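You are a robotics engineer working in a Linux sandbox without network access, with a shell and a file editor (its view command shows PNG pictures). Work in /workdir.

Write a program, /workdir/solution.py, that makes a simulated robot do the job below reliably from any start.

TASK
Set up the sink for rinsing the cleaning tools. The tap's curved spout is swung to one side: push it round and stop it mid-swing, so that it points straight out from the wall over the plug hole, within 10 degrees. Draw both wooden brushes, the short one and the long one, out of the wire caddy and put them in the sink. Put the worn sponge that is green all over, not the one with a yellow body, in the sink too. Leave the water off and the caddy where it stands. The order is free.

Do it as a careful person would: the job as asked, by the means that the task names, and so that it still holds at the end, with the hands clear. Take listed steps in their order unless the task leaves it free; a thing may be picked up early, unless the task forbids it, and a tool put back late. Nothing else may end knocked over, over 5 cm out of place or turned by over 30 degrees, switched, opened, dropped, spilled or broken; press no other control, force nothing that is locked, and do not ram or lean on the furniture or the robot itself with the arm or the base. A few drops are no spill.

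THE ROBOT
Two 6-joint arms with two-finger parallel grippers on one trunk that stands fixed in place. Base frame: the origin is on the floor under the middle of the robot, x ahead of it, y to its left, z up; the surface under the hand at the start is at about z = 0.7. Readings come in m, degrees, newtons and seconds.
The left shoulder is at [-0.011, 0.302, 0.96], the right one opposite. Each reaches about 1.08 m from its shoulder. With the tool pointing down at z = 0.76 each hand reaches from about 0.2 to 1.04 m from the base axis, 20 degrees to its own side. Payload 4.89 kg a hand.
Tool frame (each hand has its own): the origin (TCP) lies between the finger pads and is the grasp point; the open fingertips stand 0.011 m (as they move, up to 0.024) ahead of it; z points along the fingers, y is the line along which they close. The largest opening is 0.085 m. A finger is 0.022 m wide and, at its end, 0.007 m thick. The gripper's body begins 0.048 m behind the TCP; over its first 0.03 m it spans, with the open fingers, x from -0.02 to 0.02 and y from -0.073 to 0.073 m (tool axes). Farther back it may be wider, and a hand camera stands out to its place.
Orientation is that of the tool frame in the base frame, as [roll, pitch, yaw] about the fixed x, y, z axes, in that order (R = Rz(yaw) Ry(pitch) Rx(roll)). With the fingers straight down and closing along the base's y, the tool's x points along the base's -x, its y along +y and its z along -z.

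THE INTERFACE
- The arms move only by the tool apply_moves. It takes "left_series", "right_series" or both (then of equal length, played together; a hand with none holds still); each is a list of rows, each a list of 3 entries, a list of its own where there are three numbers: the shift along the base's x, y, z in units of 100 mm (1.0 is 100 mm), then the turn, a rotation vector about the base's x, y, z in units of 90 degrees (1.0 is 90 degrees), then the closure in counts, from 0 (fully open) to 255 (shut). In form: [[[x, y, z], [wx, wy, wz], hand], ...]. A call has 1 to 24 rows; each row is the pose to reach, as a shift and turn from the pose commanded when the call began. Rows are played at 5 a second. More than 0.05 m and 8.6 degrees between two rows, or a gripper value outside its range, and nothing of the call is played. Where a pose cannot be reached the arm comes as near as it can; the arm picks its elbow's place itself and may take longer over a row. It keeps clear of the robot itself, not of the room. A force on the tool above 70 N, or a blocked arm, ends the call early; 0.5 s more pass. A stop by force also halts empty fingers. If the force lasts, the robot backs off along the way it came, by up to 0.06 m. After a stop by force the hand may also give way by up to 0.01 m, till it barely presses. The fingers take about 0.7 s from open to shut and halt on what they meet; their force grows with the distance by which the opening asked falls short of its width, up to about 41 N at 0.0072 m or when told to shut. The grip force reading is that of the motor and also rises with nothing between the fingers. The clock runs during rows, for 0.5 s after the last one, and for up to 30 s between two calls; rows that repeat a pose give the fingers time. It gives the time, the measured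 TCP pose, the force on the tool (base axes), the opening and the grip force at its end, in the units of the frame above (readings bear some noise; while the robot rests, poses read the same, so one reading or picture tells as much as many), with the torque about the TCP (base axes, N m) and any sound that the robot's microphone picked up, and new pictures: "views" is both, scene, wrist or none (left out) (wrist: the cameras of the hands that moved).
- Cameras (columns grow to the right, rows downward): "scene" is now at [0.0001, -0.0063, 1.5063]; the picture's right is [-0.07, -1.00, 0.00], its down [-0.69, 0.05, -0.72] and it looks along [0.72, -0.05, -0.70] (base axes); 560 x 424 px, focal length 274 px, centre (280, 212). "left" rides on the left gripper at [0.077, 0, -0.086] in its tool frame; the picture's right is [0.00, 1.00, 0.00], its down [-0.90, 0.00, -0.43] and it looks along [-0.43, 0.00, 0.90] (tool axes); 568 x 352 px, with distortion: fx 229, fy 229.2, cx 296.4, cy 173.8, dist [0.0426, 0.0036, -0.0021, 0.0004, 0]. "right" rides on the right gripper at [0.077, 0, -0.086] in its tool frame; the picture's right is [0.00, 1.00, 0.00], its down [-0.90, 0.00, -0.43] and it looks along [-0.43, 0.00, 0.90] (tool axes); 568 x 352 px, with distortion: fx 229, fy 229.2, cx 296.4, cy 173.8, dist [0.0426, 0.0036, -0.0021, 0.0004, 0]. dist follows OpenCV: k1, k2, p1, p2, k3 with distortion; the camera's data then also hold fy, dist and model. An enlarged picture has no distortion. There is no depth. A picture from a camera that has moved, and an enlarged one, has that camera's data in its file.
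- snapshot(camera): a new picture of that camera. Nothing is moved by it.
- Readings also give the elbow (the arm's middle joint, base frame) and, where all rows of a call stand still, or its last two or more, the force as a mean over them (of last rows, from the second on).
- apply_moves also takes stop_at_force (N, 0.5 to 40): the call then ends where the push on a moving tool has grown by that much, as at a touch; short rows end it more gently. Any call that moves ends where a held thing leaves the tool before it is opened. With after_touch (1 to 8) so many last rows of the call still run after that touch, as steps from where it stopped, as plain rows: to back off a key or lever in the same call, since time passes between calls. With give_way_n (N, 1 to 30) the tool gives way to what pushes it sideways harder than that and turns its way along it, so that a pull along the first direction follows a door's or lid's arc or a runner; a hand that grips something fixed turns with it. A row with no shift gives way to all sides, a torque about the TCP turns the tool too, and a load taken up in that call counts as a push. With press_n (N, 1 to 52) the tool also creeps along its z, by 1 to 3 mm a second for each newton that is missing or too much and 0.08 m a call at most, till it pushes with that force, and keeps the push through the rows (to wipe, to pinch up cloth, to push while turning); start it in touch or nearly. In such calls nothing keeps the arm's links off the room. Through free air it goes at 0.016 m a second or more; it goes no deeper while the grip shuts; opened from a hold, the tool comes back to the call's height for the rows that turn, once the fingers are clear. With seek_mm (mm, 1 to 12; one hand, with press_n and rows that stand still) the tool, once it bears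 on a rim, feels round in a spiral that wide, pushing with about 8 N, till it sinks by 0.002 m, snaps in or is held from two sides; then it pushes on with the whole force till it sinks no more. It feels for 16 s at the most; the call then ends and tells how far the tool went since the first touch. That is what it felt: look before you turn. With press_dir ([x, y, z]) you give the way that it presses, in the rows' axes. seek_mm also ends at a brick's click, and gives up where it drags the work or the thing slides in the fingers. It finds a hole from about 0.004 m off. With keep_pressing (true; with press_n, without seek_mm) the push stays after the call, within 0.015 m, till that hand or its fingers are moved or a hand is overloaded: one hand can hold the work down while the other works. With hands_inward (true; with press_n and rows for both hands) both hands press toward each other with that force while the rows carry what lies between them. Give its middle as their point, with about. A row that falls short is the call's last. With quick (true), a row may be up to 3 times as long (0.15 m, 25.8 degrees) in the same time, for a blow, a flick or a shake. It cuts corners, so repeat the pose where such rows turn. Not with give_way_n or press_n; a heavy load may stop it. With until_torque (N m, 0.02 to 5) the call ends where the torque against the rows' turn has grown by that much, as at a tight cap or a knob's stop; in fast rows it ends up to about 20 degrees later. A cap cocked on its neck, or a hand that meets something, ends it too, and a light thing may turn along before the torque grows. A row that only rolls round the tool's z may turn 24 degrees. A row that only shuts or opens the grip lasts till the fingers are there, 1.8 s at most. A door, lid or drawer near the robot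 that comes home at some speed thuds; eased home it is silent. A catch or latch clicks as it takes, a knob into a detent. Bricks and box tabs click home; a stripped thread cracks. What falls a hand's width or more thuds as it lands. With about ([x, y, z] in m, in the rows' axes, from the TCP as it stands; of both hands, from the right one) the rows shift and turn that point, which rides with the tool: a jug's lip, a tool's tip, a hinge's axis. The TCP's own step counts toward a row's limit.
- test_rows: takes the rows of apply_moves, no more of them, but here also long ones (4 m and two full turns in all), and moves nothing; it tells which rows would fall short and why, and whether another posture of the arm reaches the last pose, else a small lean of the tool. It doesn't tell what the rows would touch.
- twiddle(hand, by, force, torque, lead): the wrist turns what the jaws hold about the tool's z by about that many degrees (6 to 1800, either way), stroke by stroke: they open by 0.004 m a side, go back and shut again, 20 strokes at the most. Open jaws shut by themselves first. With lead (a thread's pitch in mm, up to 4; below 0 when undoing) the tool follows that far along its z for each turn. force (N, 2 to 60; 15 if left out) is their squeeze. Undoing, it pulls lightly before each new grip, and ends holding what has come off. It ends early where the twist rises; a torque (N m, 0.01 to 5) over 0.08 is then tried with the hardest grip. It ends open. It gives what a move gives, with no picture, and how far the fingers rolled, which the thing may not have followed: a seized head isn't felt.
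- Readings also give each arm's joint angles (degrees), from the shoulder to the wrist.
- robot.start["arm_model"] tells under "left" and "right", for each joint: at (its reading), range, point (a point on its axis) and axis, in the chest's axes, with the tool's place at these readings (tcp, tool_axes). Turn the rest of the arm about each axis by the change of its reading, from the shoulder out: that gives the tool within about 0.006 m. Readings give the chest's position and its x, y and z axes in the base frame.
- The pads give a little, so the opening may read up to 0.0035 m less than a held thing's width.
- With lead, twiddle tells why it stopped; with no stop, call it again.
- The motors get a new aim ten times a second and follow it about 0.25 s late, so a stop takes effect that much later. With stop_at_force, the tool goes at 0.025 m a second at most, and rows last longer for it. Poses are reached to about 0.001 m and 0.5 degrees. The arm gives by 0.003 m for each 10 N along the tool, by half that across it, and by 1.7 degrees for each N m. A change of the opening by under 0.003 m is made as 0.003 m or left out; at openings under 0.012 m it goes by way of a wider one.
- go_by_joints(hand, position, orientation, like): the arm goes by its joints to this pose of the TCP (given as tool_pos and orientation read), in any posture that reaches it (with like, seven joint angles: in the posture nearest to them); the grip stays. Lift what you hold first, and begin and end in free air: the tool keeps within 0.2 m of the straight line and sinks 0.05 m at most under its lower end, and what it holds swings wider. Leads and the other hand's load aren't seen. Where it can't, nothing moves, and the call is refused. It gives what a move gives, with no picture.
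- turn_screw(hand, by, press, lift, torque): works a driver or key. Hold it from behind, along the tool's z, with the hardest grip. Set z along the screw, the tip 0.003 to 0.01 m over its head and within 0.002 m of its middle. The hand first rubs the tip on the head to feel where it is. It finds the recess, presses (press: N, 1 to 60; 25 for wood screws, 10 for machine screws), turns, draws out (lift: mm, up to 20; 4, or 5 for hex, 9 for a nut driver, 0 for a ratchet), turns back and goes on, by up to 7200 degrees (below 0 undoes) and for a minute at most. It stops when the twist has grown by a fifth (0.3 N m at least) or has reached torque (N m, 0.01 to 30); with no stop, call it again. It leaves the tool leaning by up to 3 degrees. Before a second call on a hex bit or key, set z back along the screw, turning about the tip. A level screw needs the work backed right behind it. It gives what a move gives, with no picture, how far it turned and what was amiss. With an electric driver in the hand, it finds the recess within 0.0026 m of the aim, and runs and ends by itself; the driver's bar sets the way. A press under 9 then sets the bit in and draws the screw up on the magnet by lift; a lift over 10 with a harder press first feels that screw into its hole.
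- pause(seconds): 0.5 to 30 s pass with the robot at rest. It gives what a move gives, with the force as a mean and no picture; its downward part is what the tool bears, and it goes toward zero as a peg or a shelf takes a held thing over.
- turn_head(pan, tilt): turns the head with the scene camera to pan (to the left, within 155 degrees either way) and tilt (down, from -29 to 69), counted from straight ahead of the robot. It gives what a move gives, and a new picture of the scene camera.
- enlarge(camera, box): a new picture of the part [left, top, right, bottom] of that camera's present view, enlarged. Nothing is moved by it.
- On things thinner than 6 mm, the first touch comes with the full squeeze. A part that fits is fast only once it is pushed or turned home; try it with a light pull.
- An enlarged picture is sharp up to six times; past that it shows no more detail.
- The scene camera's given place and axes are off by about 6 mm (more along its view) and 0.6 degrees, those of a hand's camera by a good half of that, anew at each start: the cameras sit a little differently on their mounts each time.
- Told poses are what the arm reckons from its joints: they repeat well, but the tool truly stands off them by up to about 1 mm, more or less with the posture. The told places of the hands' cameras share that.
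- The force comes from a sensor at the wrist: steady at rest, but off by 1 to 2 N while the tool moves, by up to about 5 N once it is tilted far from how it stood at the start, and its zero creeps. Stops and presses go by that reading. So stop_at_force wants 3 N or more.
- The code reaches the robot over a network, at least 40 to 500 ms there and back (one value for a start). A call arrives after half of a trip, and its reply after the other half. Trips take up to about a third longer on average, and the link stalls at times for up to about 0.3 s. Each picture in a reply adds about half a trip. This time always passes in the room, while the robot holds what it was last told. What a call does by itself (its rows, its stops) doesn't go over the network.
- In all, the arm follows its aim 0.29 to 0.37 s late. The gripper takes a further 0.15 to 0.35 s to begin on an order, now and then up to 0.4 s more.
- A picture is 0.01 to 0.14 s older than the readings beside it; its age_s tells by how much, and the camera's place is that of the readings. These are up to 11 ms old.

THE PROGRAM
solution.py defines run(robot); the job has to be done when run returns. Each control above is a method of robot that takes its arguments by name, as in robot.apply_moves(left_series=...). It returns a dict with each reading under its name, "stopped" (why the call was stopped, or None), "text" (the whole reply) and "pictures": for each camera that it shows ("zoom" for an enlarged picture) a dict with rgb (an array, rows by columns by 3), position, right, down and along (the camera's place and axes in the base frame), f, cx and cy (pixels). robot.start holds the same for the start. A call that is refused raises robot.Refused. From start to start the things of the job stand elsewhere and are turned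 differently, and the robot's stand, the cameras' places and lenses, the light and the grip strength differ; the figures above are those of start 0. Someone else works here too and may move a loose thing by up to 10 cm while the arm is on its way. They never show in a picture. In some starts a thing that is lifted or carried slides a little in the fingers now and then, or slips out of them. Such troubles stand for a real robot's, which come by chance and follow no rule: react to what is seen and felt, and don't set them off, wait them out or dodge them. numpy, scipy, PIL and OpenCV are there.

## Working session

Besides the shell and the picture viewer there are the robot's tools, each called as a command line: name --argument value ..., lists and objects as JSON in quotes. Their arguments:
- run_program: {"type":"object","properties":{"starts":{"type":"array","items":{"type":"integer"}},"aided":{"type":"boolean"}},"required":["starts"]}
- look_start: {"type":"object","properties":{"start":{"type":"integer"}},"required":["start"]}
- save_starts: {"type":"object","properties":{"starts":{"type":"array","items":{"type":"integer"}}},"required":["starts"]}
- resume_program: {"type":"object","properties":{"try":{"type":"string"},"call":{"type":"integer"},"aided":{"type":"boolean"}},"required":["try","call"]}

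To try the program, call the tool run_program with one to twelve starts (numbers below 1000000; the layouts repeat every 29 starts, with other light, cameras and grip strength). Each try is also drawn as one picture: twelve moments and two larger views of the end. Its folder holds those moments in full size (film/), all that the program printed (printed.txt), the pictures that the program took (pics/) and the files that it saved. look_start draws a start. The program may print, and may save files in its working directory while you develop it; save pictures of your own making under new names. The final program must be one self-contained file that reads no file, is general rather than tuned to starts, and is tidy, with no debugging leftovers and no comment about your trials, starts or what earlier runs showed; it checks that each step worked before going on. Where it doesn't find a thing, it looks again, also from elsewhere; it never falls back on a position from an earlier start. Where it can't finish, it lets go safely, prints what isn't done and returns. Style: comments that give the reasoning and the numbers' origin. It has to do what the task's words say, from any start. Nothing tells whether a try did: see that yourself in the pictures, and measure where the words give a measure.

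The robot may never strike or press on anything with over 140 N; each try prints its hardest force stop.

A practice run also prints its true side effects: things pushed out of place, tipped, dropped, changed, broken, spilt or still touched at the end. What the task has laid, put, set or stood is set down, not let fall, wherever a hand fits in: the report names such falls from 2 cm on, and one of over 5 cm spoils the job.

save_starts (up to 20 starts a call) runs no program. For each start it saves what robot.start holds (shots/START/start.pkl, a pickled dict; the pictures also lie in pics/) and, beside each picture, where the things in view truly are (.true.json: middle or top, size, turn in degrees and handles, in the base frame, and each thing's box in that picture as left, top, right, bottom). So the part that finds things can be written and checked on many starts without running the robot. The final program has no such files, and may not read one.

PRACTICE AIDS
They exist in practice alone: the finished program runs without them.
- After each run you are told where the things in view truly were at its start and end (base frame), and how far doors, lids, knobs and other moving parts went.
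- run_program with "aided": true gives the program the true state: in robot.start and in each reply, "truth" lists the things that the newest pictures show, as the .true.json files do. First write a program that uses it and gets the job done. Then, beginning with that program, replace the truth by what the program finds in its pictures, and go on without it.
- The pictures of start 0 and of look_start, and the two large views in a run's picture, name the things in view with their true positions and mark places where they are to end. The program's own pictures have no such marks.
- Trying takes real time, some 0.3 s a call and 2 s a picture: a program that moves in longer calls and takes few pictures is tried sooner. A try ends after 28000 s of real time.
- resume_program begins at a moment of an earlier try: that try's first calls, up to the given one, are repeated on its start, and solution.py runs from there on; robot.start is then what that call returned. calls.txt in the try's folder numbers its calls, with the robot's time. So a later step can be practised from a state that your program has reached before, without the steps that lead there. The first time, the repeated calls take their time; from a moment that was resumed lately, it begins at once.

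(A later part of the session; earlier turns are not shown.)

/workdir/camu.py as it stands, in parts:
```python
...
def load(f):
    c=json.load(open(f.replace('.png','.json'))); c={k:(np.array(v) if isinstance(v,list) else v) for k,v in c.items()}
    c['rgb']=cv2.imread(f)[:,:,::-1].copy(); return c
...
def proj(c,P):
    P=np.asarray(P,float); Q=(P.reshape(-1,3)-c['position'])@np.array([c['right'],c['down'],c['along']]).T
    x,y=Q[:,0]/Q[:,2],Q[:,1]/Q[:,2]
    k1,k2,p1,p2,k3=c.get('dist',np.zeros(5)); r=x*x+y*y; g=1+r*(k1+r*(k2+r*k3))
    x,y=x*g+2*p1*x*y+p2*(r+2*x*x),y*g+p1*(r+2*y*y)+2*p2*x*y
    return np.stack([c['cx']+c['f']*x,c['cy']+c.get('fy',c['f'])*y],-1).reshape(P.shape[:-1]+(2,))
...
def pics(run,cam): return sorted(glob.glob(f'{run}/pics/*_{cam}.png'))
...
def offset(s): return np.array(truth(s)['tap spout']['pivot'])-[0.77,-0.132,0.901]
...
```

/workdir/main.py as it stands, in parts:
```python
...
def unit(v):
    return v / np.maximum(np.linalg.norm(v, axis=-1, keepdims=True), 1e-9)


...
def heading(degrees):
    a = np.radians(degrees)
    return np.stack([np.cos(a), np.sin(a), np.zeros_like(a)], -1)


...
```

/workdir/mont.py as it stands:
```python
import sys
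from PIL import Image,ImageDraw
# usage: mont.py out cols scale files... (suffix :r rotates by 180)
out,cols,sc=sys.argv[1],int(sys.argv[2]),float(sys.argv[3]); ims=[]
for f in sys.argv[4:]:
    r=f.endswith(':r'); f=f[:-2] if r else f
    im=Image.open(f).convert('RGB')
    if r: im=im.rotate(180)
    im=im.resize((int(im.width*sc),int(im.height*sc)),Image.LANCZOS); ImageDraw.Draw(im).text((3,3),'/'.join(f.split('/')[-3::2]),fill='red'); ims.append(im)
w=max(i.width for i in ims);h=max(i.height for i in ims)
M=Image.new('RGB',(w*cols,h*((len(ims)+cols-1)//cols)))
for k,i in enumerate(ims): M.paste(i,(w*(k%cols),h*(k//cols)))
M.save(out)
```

run_program --starts '[3,8,9,10,11,13,14,15,16,17,18,20]' --aided true

```text
start 3: the program ran to its end; ended at 164 s after 81 calls; force stops 0; side effects: none; picture: runs/009_start3/film.png
truly, at the start (base frame, m): tap spout middle [0.708, -0.207, 1.193], turned to 50.0 degrees (shut 0.0, open 55.0); wooden dish brush middle [0.81, -0.31, 1.03], turned 146.0 degrees; sink bowl top [0.513, -0.135, 0.7], turned -90.0 degrees; coconut fibre pot brush middle [0.762, -0.315, 1.004], turned 130.0 degrees; worn stained sponge middle [0.401, 0.345, 0.916]
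truly, at the end (base frame, m): tap spout middle [0.673, -0.132, 1.193], turned to 0.1 degrees (shut 0.0, open 55.0); wooden dish brush middle [0.478, -0.255, 0.721], turned 180.0 degrees; sink bowl top [0.513, -0.135, 0.7], turned -90.0 degrees; coconut fibre pot brush middle [0.499, -0.352, 0.732], turned 51.0 degrees; worn stained sponge middle [0.488, 0.029, 0.716]; dish cloth middle [0.383, 0.522, 0.912], its own corners [[0.352, 0.561, 0.901], [0.326, 0.47, 0.901], [0.456, 0.45, 0.901], [0.478, 0.655, 0.904]], 32% lying open; soap pump middle [0.791, -0.424, 1.051], slid to -0.0 (shut 0.0, open 0.011); tap lever middle [0.782, -0.22, 1.033], turned to 0.0 degrees (shut 0.0, open 18.0); pump collar middle [0.798, -0.424, 0.985], turned -91.0 degrees; clip jaw middle [0.722, -0.384, 0.924], turned to -0.0 degrees (shut -20.0, open 24.0)
truly, parts that move: tap spout turns from 0 (shut) to 55 (open) degrees: 50 at the start, 0.1 to 50 on the way, 0.1 at the end; soap pump slides from 0 (shut) to 11 (open) mm: -0 at the start, -0 to -0 on the way, -0 at the end; tap lever turns from 0 (shut) to 18 (open) degrees: 0 at the start, 0 to 0 on the way, 0 at the end; tap heat hub turns from 0 (shut) to 70 (open) degrees: -0 at the start, -0 to -0 on the way, -0 at the end; clip jaw turns from -20 (shut) to 24 (open) degrees: -0 at the start, -0 to -0 on the way, -0 at the end; right sink cupboard door turns from 0 (shut) to 108 (open) degrees: 0 at the start, 0 to 0 on the way, 0 at the end; dishwasher program dial turns from 0 (shut) to 240 (open) degrees: 0 at the start, 0 to 0 on the way, 0 at the end; left sink cupboard door turns from 0 (shut) to 108 (open) degrees: 0 at the start, 0 to 0 on the way, 0 at the end

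start 8: the program ran to its end; ended at 140 s after 79 calls; force stops 0; side effects: none; picture: runs/009_start8/film.png
truly, at the start (base frame, m): tap spout middle [0.708, -0.207, 1.193], turned to 50.0 degrees (shut 0.0, open 55.0); wooden dish brush middle [0.81, -0.31, 1.03], turned 146.0 degrees; sink bowl top [0.513, -0.135, 0.7], turned -90.0 degrees; coconut fibre pot brush middle [0.762, -0.315, 1.004], turned 130.0 degrees; worn stained sponge middle [0.572, 0.31, 0.916]
truly, at the end (base frame, m): tap spout middle [0.673, -0.132, 1.193], turned to -0.4 degrees (shut 0.0, open 55.0); wooden dish brush middle [0.467, -0.257, 0.721], turned 179.0 degrees; sink bowl top [0.513, -0.135, 0.7], turned -90.0 degrees; coconut fibre pot brush middle [0.489, -0.353, 0.732], turned 53.0 degrees; worn stained sponge middle [0.478, 0.027, 0.716]; dish cloth middle [0.383, 0.522, 0.912], its own corners [[0.352, 0.561, 0.901], [0.326, 0.47, 0.901], [0.456, 0.45, 0.901], [0.478, 0.655, 0.904]], 32% lying open; soap pump middle [0.791, -0.423, 1.051], slid to -0.0 (shut 0.0, open 0.011); tap lever middle [0.782, -0.22, 1.033], turned to 0.0 degrees (shut 0.0, open 18.0); pump collar middle [0.798, -0.423, 0.985], turned -91.0 degrees; tap heat hub middle [0.77, -0.195, 0.997], turned to -0.0 degrees (shut 0.0, open 70.0); clip jaw middle [0.722, -0.383, 0.924], turned to -0.0 degrees (shut -20.0, open 24.0)
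truly, parts that move: tap spout turns from 0 (shut) to 55 (open) degrees: 50 at the start, -0.4 to 50 on the way, -0.4 at the end; soap pump slides from 0 (shut) to 11 (open) mm: -0 at the start, -0 to -0 on the way, -0 at the end; tap lever turns from 0 (shut) to 18 (open) degrees: 0 at the start, 0 to 0 on the way, 0 at the end; tap heat hub turns from 0 (shut) to 70 (open) degrees: -0 at the start, -0 to -0 on the way, -0 at the end; clip jaw turns from -20 (shut) to 24 (open) degrees: -0 at the start, -0 to -0 on the way, -0 at the end; right sink cupboard door turns from 0 (shut) to 108 (open) degrees: 0 at the start, 0 to 0 on the way, 0 at the end; dishwasher wall switch turns from -10 (shut) to 10 (open) degrees: 10 at the start, 10 to 10 on the way, 10 at the end; left sink cupboard door turns from 0 (shut) to 108 (open) degrees: 0 at the start, 0 to 0 on the way, 0 at the end

start 9: the program ran to its end; ended at 136 s after 79 calls; force stops 0; side effects: none; picture: runs/009_start9/film.png
truly, at the start (base frame, m): tap spout middle [0.708, -0.157, 1.193], turned to 50.0 degrees (shut 0.0, open 55.0); wooden dish brush middle [0.81, -0.26, 1.03], turned 146.0 degrees; sink bowl top [0.513, -0.085, 0.7], turned -90.0 degrees; coconut fibre pot brush middle [0.762, -0.265, 1.004], turned 130.0 degrees; worn stained sponge middle [0.581, 0.384, 0.916]; tap lever middle [0.782, -0.17, 1.033], turned to 0.0 degrees (shut 0.0, open 18.0)
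truly, at the end (base frame, m): tap spout middle [0.673, -0.083, 1.193], turned to 0.0 degrees (shut 0.0, open 55.0); wooden dish brush middle [0.469, -0.209, 0.721], turned 179.0 degrees; sink bowl top [0.513, -0.085, 0.7], turned -90.0 degrees; coconut fibre pot brush middle [0.487, -0.302, 0.732], turned 56.0 degrees; worn stained sponge middle [0.481, 0.076, 0.716]; soap pump middle [0.787, -0.372, 1.051], slid to -0.0 (shut 0.0, open 0.011); pump collar middle [0.794, -0.372, 0.985], turned -87.0 degrees; tap lever middle [0.782, -0.17, 1.033], turned to 0.0 degrees (shut 0.0, open 18.0); dish cloth middle [0.383, 0.572, 0.912], its own corners [[0.352, 0.611, 0.901], [0.326, 0.52, 0.901], [0.456, 0.5, 0.901], [0.478, 0.705, 0.904]], 32% lying open; wire hanging clip middle [0.744, -0.334, 0.934], turned -89.0 degrees
truly, parts that move: tap spout turns from 0 (shut) to 55 (open) degrees: 50 at the start, 0 to 50 on the way, 0 at the end; tap lever turns from 0 (shut) to 18 (open) degrees: 0 at the start, 0 to 0 on the way, 0 at the end; soap pump slides from 0 (shut) to 11 (open) mm: -0 at the start, -0 to -0 on the way, -0 at the end; clip jaw turns from -20 (shut) to 24 (open) degrees: -0 at the start, -0 to -0 on the way, -0 at the end; tap heat hub turns from 0 (shut) to 70 (open) degrees: -0 at the start, -0 to -0 on the way, -0 at the end; right sink cupboard door turns from 0 (shut) to 108 (open) degrees: 0 at the start, 0 to 0 on the way, 0 at the end; dishwasher wall switch turns from -10 (shut) to 10 (open) degrees: 10 at the start, 10 to 10 on the way, 10 at the end; left sink cupboard door turns from 0 (shut) to 108 (open) degrees: 0 at the start, 0 to 0 on the way, 0 at the end

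start 10: the program ran to its end; ended at 166 s after 79 calls; force stops 0; side effects: none; picture: runs/009_start10/film.png
truly, at the start (base frame, m): tap spout middle [0.708, -0.207, 1.193], turned to 50.0 degrees (shut 0.0, open 55.0); wooden dish brush middle [0.81, -0.31, 1.03], turned 146.0 degrees; sink bowl top [0.513, -0.135, 0.7], turned -90.0 degrees; coconut fibre pot brush middle [0.762, -0.315, 1.004], turned 130.0 degrees; worn stained sponge middle [0.361, 0.332, 0.916]
truly, at the end (base frame, m): tap spout middle [0.673, -0.131, 1.193], turned to -0.8 degrees (shut 0.0, open 55.0); wooden dish brush middle [0.463, -0.255, 0.721], turned 180.0 degrees; sink bowl top [0.513, -0.135, 0.7], turned -90.0 degrees; coconut fibre pot brush middle [0.484, -0.35, 0.732], turned 51.0 degrees; worn stained sponge middle [0.469, 0.023, 0.716]; dish cloth middle [0.383, 0.522, 0.912], its own corners [[0.352, 0.561, 0.901], [0.326, 0.47, 0.901], [0.456, 0.45, 0.901], [0.478, 0.655, 0.904]], 32% lying open; soap pump middle [0.79, -0.422, 1.051], slid to -0.0 (shut 0.0, open 0.011); tap lever middle [0.782, -0.22, 1.033], turned to 0.0 degrees (shut 0.0, open 18.0); pump collar middle [0.797, -0.422, 0.985], turned -91.0 degrees; clip jaw middle [0.722, -0.383, 0.924], turned to -0.0 degrees (shut -20.0, open 24.0)
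truly, parts that move: tap spout turns from 0 (shut) to 55 (open) degrees: 50 at the start, -0.8 to 50 on the way, -0.8 at the end; soap pump slides from 0 (shut) to 11 (open) mm: -0 at the start, -0 to -0 on the way, -0 at the end; tap lever turns from 0 (shut) to 18 (open) degrees: 0 at the start, 0 to 0 on the way, 0 at the end; clip jaw turns from -20 (shut) to 24 (open) degrees: -0 at the start, -0 to -0 on the way, -0 at the end; tap heat hub turns from 0 (shut) to 70 (open) degrees: -0 at the start, -0 to -0 on the way, -0 at the end; right sink cupboard door turns from 0 (shut) to 108 (open) degrees: 0 at the start, 0 to 0 on the way, 0 at the end; dishwasher program dial turns from 0 (shut) to 240 (open) degrees: 0 at the start, 0 to 0 on the way, 0 at the end; left sink cupboard door turns from 0 (shut) to 108 (open) degrees: 0 at the start, 0 to 0 on the way, 0 at the end

start 11: the program ran to its end; ended at 42 s after 30 calls; force stops 0; side effects: none; picture: runs/009_start11/film.png
truly, at the start (base frame, m): tap spout middle [0.708, -0.157, 1.193], turned to 50.0 degrees (shut 0.0, open 55.0); wooden dish brush middle [0.81, -0.26, 1.03], turned 146.0 degrees; sink bowl top [0.513, -0.085, 0.7], turned -90.0 degrees; coconut fibre pot brush middle [0.762, -0.265, 1.004], turned 130.0 degrees; worn stained sponge middle [0.587, 0.4, 0.916]
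truly, at the end (base frame, m): tap spout middle [0.673, -0.081, 1.193], turned to -0.7 degrees (shut 0.0, open 55.0); wooden dish brush middle [0.81, -0.26, 1.03], turned 146.0 degrees; sink bowl top [0.513, -0.085, 0.7], turned -90.0 degrees; coconut fibre pot brush middle [0.762, -0.265, 1.004], turned 130.0 degrees; worn stained sponge middle [0.587, 0.4, 0.916]; tap lever middle [0.782, -0.17, 1.033], turned to 0.0 degrees (shut 0.0, open 18.0); tap heat hub middle [0.77, -0.145, 0.997], turned to -0.0 degrees (shut 0.0, open 70.0); clip jaw middle [0.723, -0.334, 0.924], turned to -0.0 degrees (shut -20.0, open 24.0); soap pump middle [0.791, -0.374, 1.051], slid to -0.0 (shut 0.0, open 0.011); wire hanging clip middle [0.747, -0.333, 0.935], turned -90.0 degrees; pump collar middle [0.798, -0.374, 0.985], turned -91.0 degrees; wire sink caddy middle [0.805, -0.317, 0.958], turned -90.0 degrees; soap dispenser middle [0.798, -0.374, 0.98], turned -91.0 degrees; wooden chopping board middle [0.881, -0.19, 1.093], turned -90.0 degrees; striped knitted scrubber middle [0.728, -0.33, 0.86], its own corners [[0.726, -0.287, 0.813], [0.727, -0.363, 0.805], [0.735, -0.374, 0.906], [0.728, -0.299, 0.915]], 15% lying open; dish cloth middle [0.383, 0.572, 0.912], its own corners [[0.352, 0.611, 0.901], [0.326, 0.52, 0.901], [0.456, 0.5, 0.901], [0.478, 0.705, 0.904]], 32% lying open
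truly, parts that move: tap spout turns from 0 (shut) to 55 (open) degrees: 50 at the start, -0.7 to 50 on the way, -0.7 at the end; soap pump slides from 0 (shut) to 11 (open) mm: -0 at the start, -0 to -0 on the way, -0 at the end; tap lever turns from 0 (shut) to 18 (open) degrees: 0 at the start, 0 to 0 on the way, 0 at the end; clip jaw turns from -20 (shut) to 24 (open) degrees: -0 at the start, -0 to -0 on the way, -0 at the end; tap heat hub turns from 0 (shut) to 70 (open) degrees: -0 at the start, -0 to -0 on the way, -0 at the end

start 13: the program ran to its end; ended at 135 s after 79 calls; force stops 0; side effects: worn sponge is still touched; picture: runs/009_start13/film.png
truly, at the start (base frame, m): tap spout middle [0.708, -0.207, 1.193], turned to 50.0 degrees (shut 0.0, open 55.0); wooden dish brush middle [0.81, -0.31, 1.03], turned 146.0 degrees; sink bowl top [0.513, -0.135, 0.7], turned -90.0 degrees; coconut fibre pot brush middle [0.762, -0.315, 1.004], turned 130.0 degrees; worn stained sponge middle [0.329, 0.318, 0.916]; soap pump middle [0.791, -0.424, 1.051], slid to -0.0 (shut 0.0, open 0.011); tap lever middle [0.782, -0.22, 1.033], turned to 0.0 degrees (shut 0.0, open 18.0); pump collar middle [0.798, -0.424, 0.985], turned -91.0 degrees; tap heat hub middle [0.77, -0.195, 0.997], turned to -0.0 degrees (shut 0.0, open 70.0); clip jaw middle [0.723, -0.384, 0.924], turned to -0.0 degrees (shut -20.0, open 24.0)
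truly, at the end (base frame, m): tap spout middle [0.673, -0.131, 1.193], turned to -0.6 degrees (shut 0.0, open 55.0); wooden dish brush middle [0.464, -0.256, 0.721], turned 179.0 degrees; sink bowl top [0.513, -0.135, 0.7], turned -90.0 degrees; coconut fibre pot brush middle [0.483, -0.348, 0.732], turned 49.0 degrees; worn stained sponge middle [0.446, 0.309, 1.246]; dish cloth middle [0.383, 0.522, 0.912], its own corners [[0.352, 0.561, 0.901], [0.326, 0.47, 0.901], [0.456, 0.45, 0.901], [0.478, 0.655, 0.904]], 32% lying open; soap pump middle [0.791, -0.422, 1.051], slid to -0.0 (shut 0.0, open 0.011); tap lever middle [0.782, -0.22, 1.033], turned to 0.0 degrees (shut 0.0, open 18.0); pump collar middle [0.798, -0.423, 0.985], turned -91.0 degrees; tap heat hub middle [0.77, -0.195, 0.997], turned to -0.0 degrees (shut 0.0, open 70.0); clip jaw middle [0.722, -0.383, 0.924], turned to -0.0 degrees (shut -20.0, open 24.0)
truly, parts that move: tap spout turns from 0 (shut) to 55 (open) degrees: 50 at the start, -0.6 to 50 on the way, -0.6 at the end; soap pump slides from 0 (shut) to 11 (open) mm: -0 at the start, -0 to -0 on the way, -0 at the end; tap lever turns from 0 (shut) to 18 (open) degrees: 0 at the start, 0 to 0 on the way, 0 at the end; tap heat hub turns from 0 (shut) to 70 (open) degrees: -0 at the start, -0 to -0 on the way, -0 at the end; clip jaw turns from -20 (shut) to 24 (open) degrees: -0 at the start, -0 to -0 on the way, -0 at the end; right sink cupboard door turns from 0 (shut) to 108 (open) degrees: 0 at the start, 0 to 0 on the way, 0 at the end; dishwasher program dial turns from 0 (shut) to 240 (open) degrees: 0 at the start, 0 to 0 on the way, 0 at the end; left sink cupboard door turns from 0 (shut) to 108 (open) degrees: 0 at the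 start, 0 to 0 on the way, 0 at the end

start 14: the program ran to its end; ended at 137 s after 79 calls; force stops 0; side effects: none; picture: runs/009_start14/film.png
truly, at the start (base frame, m): tap spout middle [0.708, -0.207, 1.193], turned to 50.0 degrees (shut 0.0, open 55.0); wooden dish brush middle [0.81, -0.31, 1.03], turned 146.0 degrees; sink bowl top [0.513, -0.135, 0.7], turned -90.0 degrees; coconut fibre pot brush middle [0.762, -0.315, 1.004], turned 130.0 degrees; worn stained sponge middle [0.297, 0.357, 0.916]
truly, at the end (base frame, m): tap spout middle [0.673, -0.133, 1.193], turned to 0.1 degrees (shut 0.0, open 55.0); wooden dish brush middle [0.469, -0.257, 0.721], turned 178.0 degrees; sink bowl top [0.513, -0.135, 0.7], turned -90.0 degrees; coconut fibre pot brush middle [0.493, -0.355, 0.732], turned 54.0 degrees; worn stained sponge middle [0.484, 0.023, 0.716]; dish cloth middle [0.383, 0.522, 0.912], its own corners [[0.352, 0.561, 0.901], [0.326, 0.47, 0.901], [0.456, 0.45, 0.901], [0.478, 0.655, 0.904]], 32% lying open; soap pump middle [0.791, -0.424, 1.051], slid to -0.0 (shut 0.0, open 0.011); tap lever middle [0.782, -0.22, 1.033], turned to 0.0 degrees (shut 0.0, open 18.0); pump collar middle [0.798, -0.424, 0.985], turned -90.0 degrees; clip jaw middle [0.722, -0.385, 0.924], turned to -0.0 degrees (shut -20.0, open 24.0)
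truly, parts that move: tap spout turns from 0 (shut) to 55 (open) degrees: 50 at the start, 0.1 to 50 on the way, 0.1 at the end; soap pump slides from 0 (shut) to 11 (open) mm: -0 at the start, -0 to -0 on the way, -0 at the end; tap lever turns from 0 (shut) to 18 (open) degrees: 0 at the start, 0 to 0 on the way, 0 at the end; tap heat hub turns from 0 (shut) to 70 (open) degrees: -0 at the start, -0 to -0 on the way, -0 at the end; clip jaw turns from -20 (shut) to 24 (open) degrees: -0 at the start, -0 to -0 on the way, -0 at the end; right sink cupboard door turns from 0 (shut) to 108 (open) degrees: 0 at the start, 0 to 0 on the way, 0 at the end; dishwasher program dial turns from 0 (shut) to 240 (open) degrees: 0 at the start, 0 to 0 on the way, 0 at the end; left sink cupboard door turns from 0 (shut) to 108 (open) degrees: 0 at the start, 0 to 0 on the way, 0 at the end

start 15: the program crashed; ended at 41 s after 27 calls; force stops 0; side effects: none; picture: runs/009_start15/film.png
truly, at the start (base frame, m): tap spout middle [0.708, -0.157, 1.193], turned to 50.0 degrees (shut 0.0, open 55.0); wooden dish brush middle [0.81, -0.26, 1.03], turned 146.0 degrees; sink bowl top [0.513, -0.085, 0.7], turned -90.0 degrees; coconut fibre pot brush middle [0.762, -0.265, 1.004], turned 130.0 degrees; worn stained sponge middle [0.467, 0.403, 0.916]; tap lever middle [0.782, -0.17, 1.033], turned to 0.0 degrees (shut 0.0, open 18.0); soap pump middle [0.791, -0.374, 1.051], slid to -0.0 (shut 0.0, open 0.011); tap heat hub middle [0.77, -0.145, 0.997], turned to -0.0 degrees (shut 0.0, open 70.0); pump collar middle [0.798, -0.374, 0.985], turned -91.0 degrees; clip jaw middle [0.723, -0.334, 0.924], turned to -0.0 degrees (shut -20.0, open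 24.0); wire hanging clip middle [0.747, -0.333, 0.935], turned -90.0 degrees; soap dispenser middle [0.798, -0.374, 0.98], turned -91.0 degrees; wooden chopping board middle [0.881, -0.19, 1.093], turned -90.0 degrees; wire sink caddy middle [0.805, -0.317, 0.958], turned -90.0 degrees; striped knitted scrubber middle [0.728, -0.33, 0.86], its own corners [[0.726, -0.287, 0.813], [0.727, -0.363, 0.805], [0.735, -0.374, 0.906], [0.728, -0.299, 0.915]], 15% lying open
truly, at the end (base frame, m): tap spout middle [0.711, -0.16, 1.193], turned to 52.6 degrees (shut 0.0, open 55.0); wooden dish brush middle [0.81, -0.26, 1.03], turned 146.0 degrees; sink bowl top [0.513, -0.085, 0.7], turned -90.0 degrees; coconut fibre pot brush middle [0.762, -0.265, 1.004], turned 130.0 degrees; worn stained sponge middle [0.467, 0.403, 0.916]; tap lever middle [0.782, -0.17, 1.033], turned to 0.0 degrees (shut 0.0, open 18.0); soap pump middle [0.791, -0.374, 1.051], slid to -0.0 (shut 0.0, open 0.011); tap heat hub middle [0.77, -0.145, 0.997], turned to -0.0 degrees (shut 0.0, open 70.0); pump collar middle [0.798, -0.374, 0.985], turned -91.0 degrees; clip jaw middle [0.723, -0.334, 0.924], turned to -0.0 degrees (shut -20.0, open 24.0); wire hanging clip middle [0.747, -0.333, 0.935], turned -90.0 degrees; soap dispenser middle [0.798, -0.374, 0.98], turned -91.0 degrees; wooden chopping board middle [0.881, -0.19, 1.093], turned -90.0 degrees; wire sink caddy middle [0.805, -0.317, 0.958], turned -90.0 degrees; striped knitted scrubber middle [0.728, -0.33, 0.86], its own corners [[0.726, -0.287, 0.813], [0.727, -0.363, 0.805], [0.735, -0.374, 0.906], [0.728, -0.299, 0.915]], 15% lying open; dish cloth middle [0.383, 0.572, 0.912], its own corners [[0.352, 0.611, 0.901], [0.326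, 0.52, 0.901], [0.456, 0.5, 0.901], [0.478, 0.705, 0.904]], 32% lying open
truly, parts that move: tap spout turns from 0 (shut) to 55 (open) degrees: 50 at the start, 50 to 52.6 on the way, 52.6 at the end; tap lever turns from 0 (shut) to 18 (open) degrees: 0 at the start, 0 to 0 on the way, 0 at the end; soap pump slides from 0 (shut) to 11 (open) mm: -0 at the start, -0 to -0 on the way, -0 at the end; tap heat hub turns from 0 (shut) to 70 (open) degrees: -0 at the start, -0 to -0 on the way, -0 at the end; clip jaw turns from -20 (shut) to 24 (open) degrees: -0 at the start, -0 to -0 on the way, -0 at the end
Traceback (most recent call last):
  File "solution.py", line 569, in run
    _run(_Spy(robot))
    ~~~~^^^^^^^^^^^^^
  File "solution.py", line 519, in run
    job.centre_spout()
    ~~~~~~~~~~~~~~~~^^
  File "solution.py", line 385, in centre_spout
    raise Trouble("the spout does not stay over the plug hole")
<run_path>.Trouble: the spout does not stay over the plug hole

start 16: the program crashed; ended at 50 s after 27 calls; force stops 0; side effects: none; picture: runs/009_start16/film.png
truly, at the start (base frame, m): tap spout middle [0.708, -0.207, 1.193], turned to 50.0 degrees (shut 0.0, open 55.0); wooden dish brush middle [0.81, -0.31, 1.03], turned 146.0 degrees; sink bowl top [0.513, -0.135, 0.7], turned -90.0 degrees; coconut fibre pot brush middle [0.762, -0.315, 1.004], turned 130.0 degrees; worn stained sponge middle [0.62, 0.328, 0.916]
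truly, at the end (base frame, m): tap spout middle [0.673, -0.136, 1.193], turned to 2.3 degrees (shut 0.0, open 55.0); wooden dish brush middle [0.81, -0.31, 1.03], turned 146.0 degrees; sink bowl top [0.513, -0.135, 0.7], turned -90.0 degrees; coconut fibre pot brush middle [0.762, -0.315, 1.004], turned 130.0 degrees; worn stained sponge middle [0.62, 0.328, 0.916]; tap lever middle [0.782, -0.22, 1.033], turned to 0.0 degrees (shut 0.0, open 18.0); wooden chopping board middle [0.881, -0.24, 1.093], turned -90.0 degrees; clip jaw middle [0.723, -0.384, 0.924], turned to -0.0 degrees (shut -20.0, open 24.0); wire hanging clip middle [0.747, -0.383, 0.935], turned -90.0 degrees; soap pump middle [0.791, -0.424, 1.051], slid to -0.0 (shut 0.0, open 0.011); pump collar middle [0.798, -0.424, 0.985], turned -91.0 degrees; wire sink caddy middle [0.805, -0.366, 0.958], turned -90.0 degrees; soap dispenser middle [0.798, -0.424, 0.98], turned -91.0 degrees; striped knitted scrubber middle [0.728, -0.38, 0.86], its own corners [[0.726, -0.337, 0.813], [0.727, -0.412, 0.805], [0.735, -0.423, 0.906], [0.728, -0.349, 0.915]], 15% lying open; dish cloth middle [0.383, 0.522, 0.912], its own corners [[0.352, 0.561, 0.901], [0.326, 0.47, 0.901], [0.456, 0.45, 0.901], [0.478, 0.655, 0.904]], 32% lying open
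truly, parts that move: tap spout turns from 0 (shut) to 55 (open) degrees: 50 at the start, -0.3 to 50 on the way, 2.3 at the end; soap pump slides from 0 (shut) to 11 (open) mm: -0 at the start, -0 to -0 on the way, -0 at the end; tap lever turns from 0 (shut) to 18 (open) degrees: 0 at the start, 0 to 0 on the way, 0 at the end; clip jaw turns from -20 (shut) to 24 (open) degrees: -0 at the start, -0 to -0 on the way, -0 at the end; tap heat hub turns from 0 (shut) to 70 (open) degrees: -0 at the start, -0 to -0 on the way, -0 at the end
Traceback (most recent call last):
  File "solution.py", line 569, in run
    _run(_Spy(robot))
    ~~~~^^^^^^^^^^^^^
  File "solution.py", line 519, in run
    job.centre_spout()
    ~~~~~~~~~~~~~~~~^^
  File "solution.py", line 385, in centre_spout
    raise Trouble("the spout does not stay over the plug hole")
<run_path>.Trouble: the spout does not stay over the plug hole

start 17: the program ran to its end; ended at 152 s after 81 calls; force stops 0; side effects: none; picture: runs/009_start17/film.png
truly, at the start (base frame, m): tap spout middle [0.708, -0.157, 1.193], turned to 50.0 degrees (shut 0.0, open 55.0); wooden dish brush middle [0.81, -0.26, 1.03], turned 146.0 degrees; sink bowl top [0.513, -0.085, 0.7], turned -90.0 degrees; coconut fibre pot brush middle [0.762, -0.265, 1.004], turned 130.0 degrees; worn stained sponge middle [0.419, 0.367, 0.916]
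truly, at the end (base frame, m): tap spout middle [0.673, -0.084, 1.193], turned to 0.8 degrees (shut 0.0, open 55.0); wooden dish brush middle [0.46, -0.181, 0.718], turned 96.0 degrees; sink bowl top [0.513, -0.085, 0.7], turned -90.0 degrees; coconut fibre pot brush middle [0.488, -0.301, 0.732], turned 46.0 degrees; worn stained sponge middle [0.476, 0.076, 0.716]; soap pump middle [0.792, -0.374, 1.051], slid to -0.0 (shut 0.0, open 0.011); pump collar middle [0.799, -0.374, 0.985], turned -92.0 degrees; tap lever middle [0.782, -0.17, 1.033], turned to 0.0 degrees (shut 0.0, open 18.0); clip jaw middle [0.723, -0.334, 0.925], turned to -0.0 degrees (shut -20.0, open 24.0); dish cloth middle [0.383, 0.572, 0.912], its own corners [[0.352, 0.611, 0.901], [0.326, 0.52, 0.901], [0.456, 0.5, 0.901], [0.478, 0.705, 0.904]], 32% lying open; wire hanging clip middle [0.747, -0.333, 0.935], turned -90.0 degrees
truly, parts that move: tap spout turns from 0 (shut) to 55 (open) degrees: 50 at the start, 0.8 to 50 on the way, 0.8 at the end; soap pump slides from 0 (shut) to 11 (open) mm: -0 at the start, -0 to -0 on the way, -0 at the end; tap lever turns from 0 (shut) to 18 (open) degrees: 0 at the start, 0 to 0 on the way, 0 at the end; clip jaw turns from -20 (shut) to 24 (open) degrees: -0 at the start, -0 to -0 on the way, -0 at the end; tap heat hub turns from 0 (shut) to 70 (open) degrees: -0 at the start, -0 to -0 on the way, -0 at the end; right sink cupboard door turns from 0 (shut) to 108 (open) degrees: 0 at the start, 0 to 0 on the way, 0 at the end; dishwasher program dial turns from 0 (shut) to 240 (open) degrees: 0 at the start, 0 to 0 on the way, 0 at the end; left sink cupboard door turns from 0 (shut) to 108 (open) degrees: 0 at the start, 0 to 0 on the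 way, 0 at the end

start 18: the program ran to its end; ended at 146 s after 79 calls; force stops 0; side effects: none; picture: runs/009_start18/film.png
truly, at the start (base frame, m): tap spout middle [0.708, -0.207, 1.193], turned to 50.0 degrees (shut 0.0, open 55.0); wooden dish brush middle [0.81, -0.31, 1.03], turned 146.0 degrees; sink bowl top [0.513, -0.135, 0.7], turned -90.0 degrees; coconut fibre pot brush middle [0.762, -0.315, 1.004], turned 130.0 degrees; worn stained sponge middle [0.481, 0.338, 0.916]
truly, at the end (base frame, m): tap spout middle [0.673, -0.131, 1.193], turned to -0.6 degrees (shut 0.0, open 55.0); wooden dish brush middle [0.456, -0.253, 0.721], turned 179.0 degrees; sink bowl top [0.513, -0.135, 0.7], turned -90.0 degrees; coconut fibre pot brush middle [0.475, -0.352, 0.732], turned 56.0 degrees; worn stained sponge middle [0.46, 0.026, 0.716]; dish cloth middle [0.383, 0.522, 0.912], its own corners [[0.352, 0.561, 0.901], [0.326, 0.47, 0.901], [0.456, 0.45, 0.901], [0.478, 0.655, 0.904]], 32% lying open; soap pump middle [0.791, -0.424, 1.051], slid to -0.0 (shut 0.0, open 0.011); tap lever middle [0.782, -0.22, 1.033], turned to 0.0 degrees (shut 0.0, open 18.0); pump collar middle [0.798, -0.424, 0.985], turned -91.0 degrees
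truly, parts that move: tap spout turns from 0 (shut) to 55 (open) degrees: 50 at the start, -0.6 to 50 on the way, -0.6 at the end; soap pump slides from 0 (shut) to 11 (open) mm: -0 at the start, -0 to -0 on the way, -0 at the end; tap lever turns from 0 (shut) to 18 (open) degrees: 0 at the start, 0 to 0 on the way, 0 at the end; tap heat hub turns from 0 (shut) to 70 (open) degrees: -0 at the start, -0 to -0 on the way, -0 at the end; clip jaw turns from -20 (shut) to 24 (open) degrees: -0 at the start, -0 to -0 on the way, -0 at the end; right sink cupboard door turns from 0 (shut) to 108 (open) degrees: 0 at the start, 0 to 0 on the way, 0 at the end; dishwasher wall switch turns from -10 (shut) to 10 (open) degrees: 10 at the start, 10 to 10 on the way, 10 at the end; left sink cupboard door turns from 0 (shut) to 108 (open) degrees: 0 at the start, 0 to 0 on the way, 0 at the end

start 20: the program ran to its end; ended at 143 s after 79 calls; force stops 0; side effects: none; picture: runs/009_start20/film.png
truly, at the start (base frame, m): tap spout middle [0.708, -0.207, 1.193], turned to 50.0 degrees (shut 0.0, open 55.0); wooden dish brush middle [0.81, -0.31, 1.03], turned 146.0 degrees; sink bowl top [0.513, -0.135, 0.7], turned -90.0 degrees; coconut fibre pot brush middle [0.762, -0.315, 1.004], turned 130.0 degrees; worn stained sponge middle [0.294, 0.324, 0.916]
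truly, at the end (base frame, m): tap spout middle [0.673, -0.131, 1.193], turned to -0.8 degrees (shut 0.0, open 55.0); wooden dish brush middle [0.455, -0.25, 0.721], turned 179.0 degrees; sink bowl top [0.513, -0.135, 0.7], turned -90.0 degrees; coconut fibre pot brush middle [0.475, -0.35, 0.732], turned 53.0 degrees; worn stained sponge middle [0.451, 0.021, 0.716]; dish cloth middle [0.383, 0.522, 0.912], its own corners [[0.352, 0.561, 0.901], [0.326, 0.47, 0.901], [0.456, 0.45, 0.901], [0.478, 0.655, 0.904]], 32% lying open; soap pump middle [0.791, -0.423, 1.051], slid to -0.0 (shut 0.0, open 0.011); tap lever middle [0.782, -0.22, 1.033], turned to 0.0 degrees (shut 0.0, open 18.0); pump collar middle [0.798, -0.423, 0.985], turned -91.0 degrees; clip jaw middle [0.722, -0.384, 0.924], turned to -0.0 degrees (shut -20.0, open 24.0)
truly, parts that move: tap spout turns from 0 (shut) to 55 (open) degrees: 50 at the start, -0.8 to 50 on the way, -0.8 at the end; soap pump slides from 0 (shut) to 11 (open) mm: -0 at the start, -0 to -0 on the way, -0 at the end; tap lever turns from 0 (shut) to 18 (open) degrees: 0 at the start, 0 to 0 on the way, 0 at the end; clip jaw turns from -20 (shut) to 24 (open) degrees: -0 at the start, -0 to -0 on the way, -0 at the end; tap heat hub turns from 0 (shut) to 70 (open) degrees: -0 at the start, -0 to -0 on the way, -0 at the end; right sink cupboard door turns from 0 (shut) to 108 (open) degrees: 0 at the start, 0 to 0 on the way, 0 at the end; dishwasher program dial turns from 0 (shut) to 240 (open) degrees: 0 at the start, 0 to 0 on the way, 0 at the end; left sink cupboard door turns from 0 (shut) to 108 (open) degrees: 0 at the start, 0 to 0 on the way, 0 at the end
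```

```bash
cd /workdir && for s in 11 15 16; do echo "== $s"; cut -c1-250 runs/009_start$s/log.txt; done; echo; grep -v "^   " runs/009_start15/trace.txt | cut -c1-230 | sed -n 3,9p;  echo == 13; tail -7 runs/009_start13/log.txt | cut -c1-200; tail -12 runs/009_start13/trace.txt | cut -c1-200; echo == 17; sed -n 4,16p runs/009_start17/log.txt | cut -c1-200;  grep "   .*wooden" runs/009_start17/trace.txt
```

```text
== 11
sink [0.5153, -0.0845, 0.0] -0.5 0.2036
tap [0.7653, -0.0811, 0.0] 49.69 0.4121
tap [0.7653, -0.0811, 0.0] -0.3125 0.3519
standing short brush [0.0071, -0.1894, 1.004] [0.0746, 0.0746, 0.9944] 0.3895
standing short brush [0.0056, -0.1894, 1.004] [0.0249, 0.0748, 0.9969] 0.3927
TROUBLE the short brush is not in sight
== 15
sink [0.5248, -0.0914, 0.0] 0.5 0.1665
tap [0.7758, -0.0779, 0.0] 64.38 0.3752
tap [0.7758, -0.0779, 0.0] 61.56 0.3579
tap [0.7758, -0.0779, 0.0] 60.31 0.363
== 16
sink [0.5067, -0.1484, 0.0] -0.5 0.1983
tap [0.7947, -0.1332, 0.0] 46.25 0.3401
tap [0.7947, -0.1332, 0.0] 10.31 0.2652
tap [0.7947, -0.1332, 0.0] 11.56 0.2719

(4, right, 6.9, (0.4499, -0.3198, 1.27), (179.9, 0, 179.9), (-0.3, 0.8, 0.1), 0.0853, 0, -5, ())
(5, right, 9.8, (0.5055, -0.2118, 1.131), (-179.2, 70, -179), (-1.8, 1.8, 0.9), 0.0853, 0.1, 17.1, ())
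(7, right, 11.7, (0.5048, -0.0613, 1.129), (179.8, 69.8, -179.6), (-2.5, 1.8, 0.8), 0.0853, 0.1, 39.9, ())
(9, right, 14.3, (0.637, -0.252, 1.141), (179.4, 70.2, -179.7), (-2.5, 2, 0.6), 0.0853, 0, 4.8, ())
(10, right, 17.1, (0.6778, -0.2515, 1.126), (-179.2, 70.1, -178.8), (-1.5, 1.9, 1), 0.0853, 0, 4.8, (stopped in row 2 (right hand): the force on the tool changed by as much as was asked; the commanded pose now lies on the row's li
(11, right, 18.3, (0.6364, -0.2512, 1.14), (179.4, 70.2, 179.7), (-1.8, 1.6, 1), 0.0853, 0.1, 5.4, ())
(12, right, 20, (0.5052, -0.2006, 1.131), (179.5, 69.9, 179.9), (-1.7, 1.6, 1), 0.0853, 0.2, 19.2, ())
== 13
spot (([0.324, 0.3184, 0.915], 19.69, 0.1927), ([0.576, -0.3531, 0.915], -46.88, 0.1118))
sponge 0.13 [0.326, 0.3199, 0.915] 20.62 0.1977
sponge 0.06 [0.3265, 0.3239, 0.915] 18.75 0.1729
grip 0.0397 8
lifted 0.0387 5.6
down True [0.4716, 0.029, 0.7447] 0.039 6.3
in sink ([0.573, -0.0701, 0.715], 22.5, 0.1427)
      71 worn s ([0.312, 0.308, 0.982], None, None)
(73, left, 122.8, (0.4716, 0.03, 0.8303), (-179.8, 0.1, -158.9), (0.5, -0.6, 0.5), 0.0387, 5.4, 29.8, ())
      73 worn s ([0.466, 0.028, 0.804], None, None)
(75, left, 127.4, (0.4716, 0.029, 0.7447), (-179.8, 0.2, -159.4), (-0.5, -0.7, 2.2), 0.039, 6.3, 29.9, (stopped in row 4 (left hand): the force on the tool changed by as much as was asked; the command
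      75 worn s ([0.467, 0.028, 0.721], None, None)
(76, left, 129.3, (0.4714, 0.0292, 0.7445), (-180, 0, -159.4), (0.2, -0.3, -0.2), 0.0851, 0, 29.9, ())
      76 worn s ([0.472, 0.017, 0.72], None, None)
(77, left, 131.7, (0.4719, 0.03, 0.9994), (-180, 0, -159.4), (-0.2, -0.6, -0.3), 0.0851, 0.1, 29.8, ())
      77 worn s ([0.473, 0.019, 0.976], None, None)
      78 worn s ([0.472, 0.018, 0.975], None, None)
(79, left, 135.1, (0.4499, 0.3201, 1.27), (-179.6, 0.2, 180), (-0.1, -0.4, 0.2), 0.0851, 0, -5.3, ())
      79 worn s ([0.446, 0.309, 1.246], None, None)
== 17
standing short brush [-0.0025, -0.1885, 1.004] [0.0992, 0.0744, 0.9923] 0.4913
check 0.7114
grip 0.0164 29.9
drawn 0.0164 29.8
pitch -5.647
down True [0.4768, -0.3045, 0.741] 0.0164 29.9
lying ([0.4754, -0.3055, 0.72], -10.5, 0.206)
standing long brush [0.053, -0.1851, 1.035] [-0.2172, 0.1448, 0.9653] 0.5349
check 0.5494
grip 0.014 29.6
drawn 0.0136 29.9
pitch -23.12
down True [0.4763, -0.2047, 0.7269] 0.0136 29.6
      1 wooden ([0.81, -0.26, 1.03], 6, 146.0)
      31 wooden ([0.814, -0.259, 1.03], 6, 145.0)
      52 wooden ([0.814, -0.261, 1.031], 6, 139.0)
      53 wooden ([0.787, -0.266, 1.139], 9, 135.0)
      55 wooden ([0.708, -0.266, 1.149], 9, 135.0)
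      56 wooden ([0.462, -0.193, 0.838], 88, 92.0)
      57 wooden ([0.462, -0.194, 0.838], 88, 92.0)
      58 wooden ([0.463, -0.195, 0.734], 88, 92.0)
      59 wooden ([0.46, -0.181, 0.718], 85, 96.0)
```

```bash
cd /workdir && cat > t_tp.py <<'E'
import sys
from t_st import *
def tap_pts(foot,ang):
    column = [(0, z, 0, 1, np.interp(z, (0, 0.175), (0.0286, 0.012))) for z in np.linspace(0.015, 0.25, 11)]
    bend = M.SPOUT_REACH / 2
    arch = [(bend * (1 - np.cos(a)), 0.254 + bend * np.sin(a), np.sin(a), np.cos(a), 0.012) for a in np.radians(np.linspace(10, 170, 12))]
    head = [(M.SPOUT_REACH, z, 0, 1, 0.015) for z in np.linspace(0.2, 0.255, 8)]
    out, high, so, sh, radius = np.array(column + arch + head).T[..., None]
    way=-M.heading(np.array(float(ang))); return np.r_[foot[:2],0.9]+out*way+high*M.UP, so*way+sh*M.UP, radius
def draw(f,sets,sc=1.5):
    c=load(f); im=cv2.resize(c['rgb'][:,:,::-1].copy(),None,fx=sc,fy=sc,interpolation=cv2.INTER_CUBIC)
    for foot,ang,col in sets:
        line,t,r=tap_pts(foot,ang); ac=unit(np.cross(t,line-c['position']))
        for s in(-1,1):
            for u in proj(c,line+s*ac*r): cv2.circle(im,(int(u[0]*sc+.5),int(u[1]*sc+.5)),2,col,-1)
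    return im[::-1,::-1]
if __name__=='__main__':
    rows=[]
    for s,foot,ang in((15,[0.7758,-0.0779],64.4),(16,[0.7947,-0.1332],46.25)):
        fs=[f for f in pics(f'runs/009_start{s}','right') if '000_' not in f][:2]
        rows.append(np.hstack([draw(f,[(foot,ang,(0,255,0)),(np.array([0.77,-0.132,0])+offset(s),50,(0,0,255))]) for f in fs]))
    cv2.imwrite('v/a.png',np.vstack(rows))
E
python3 t_tp.py; ls runs/009_start13/pics/*left.png | tail -4; python3 mont.py v/b.png 2 1 $(ls runs/009_start13/pics/*left.png | tail -4 | sed 's/$/:r/')
```

```text
runs/009_start13/pics/084_left.png
runs/009_start13/pics/089_left.png
runs/009_start13/pics/092_left.png
runs/009_start13/pics/097_left.png
```

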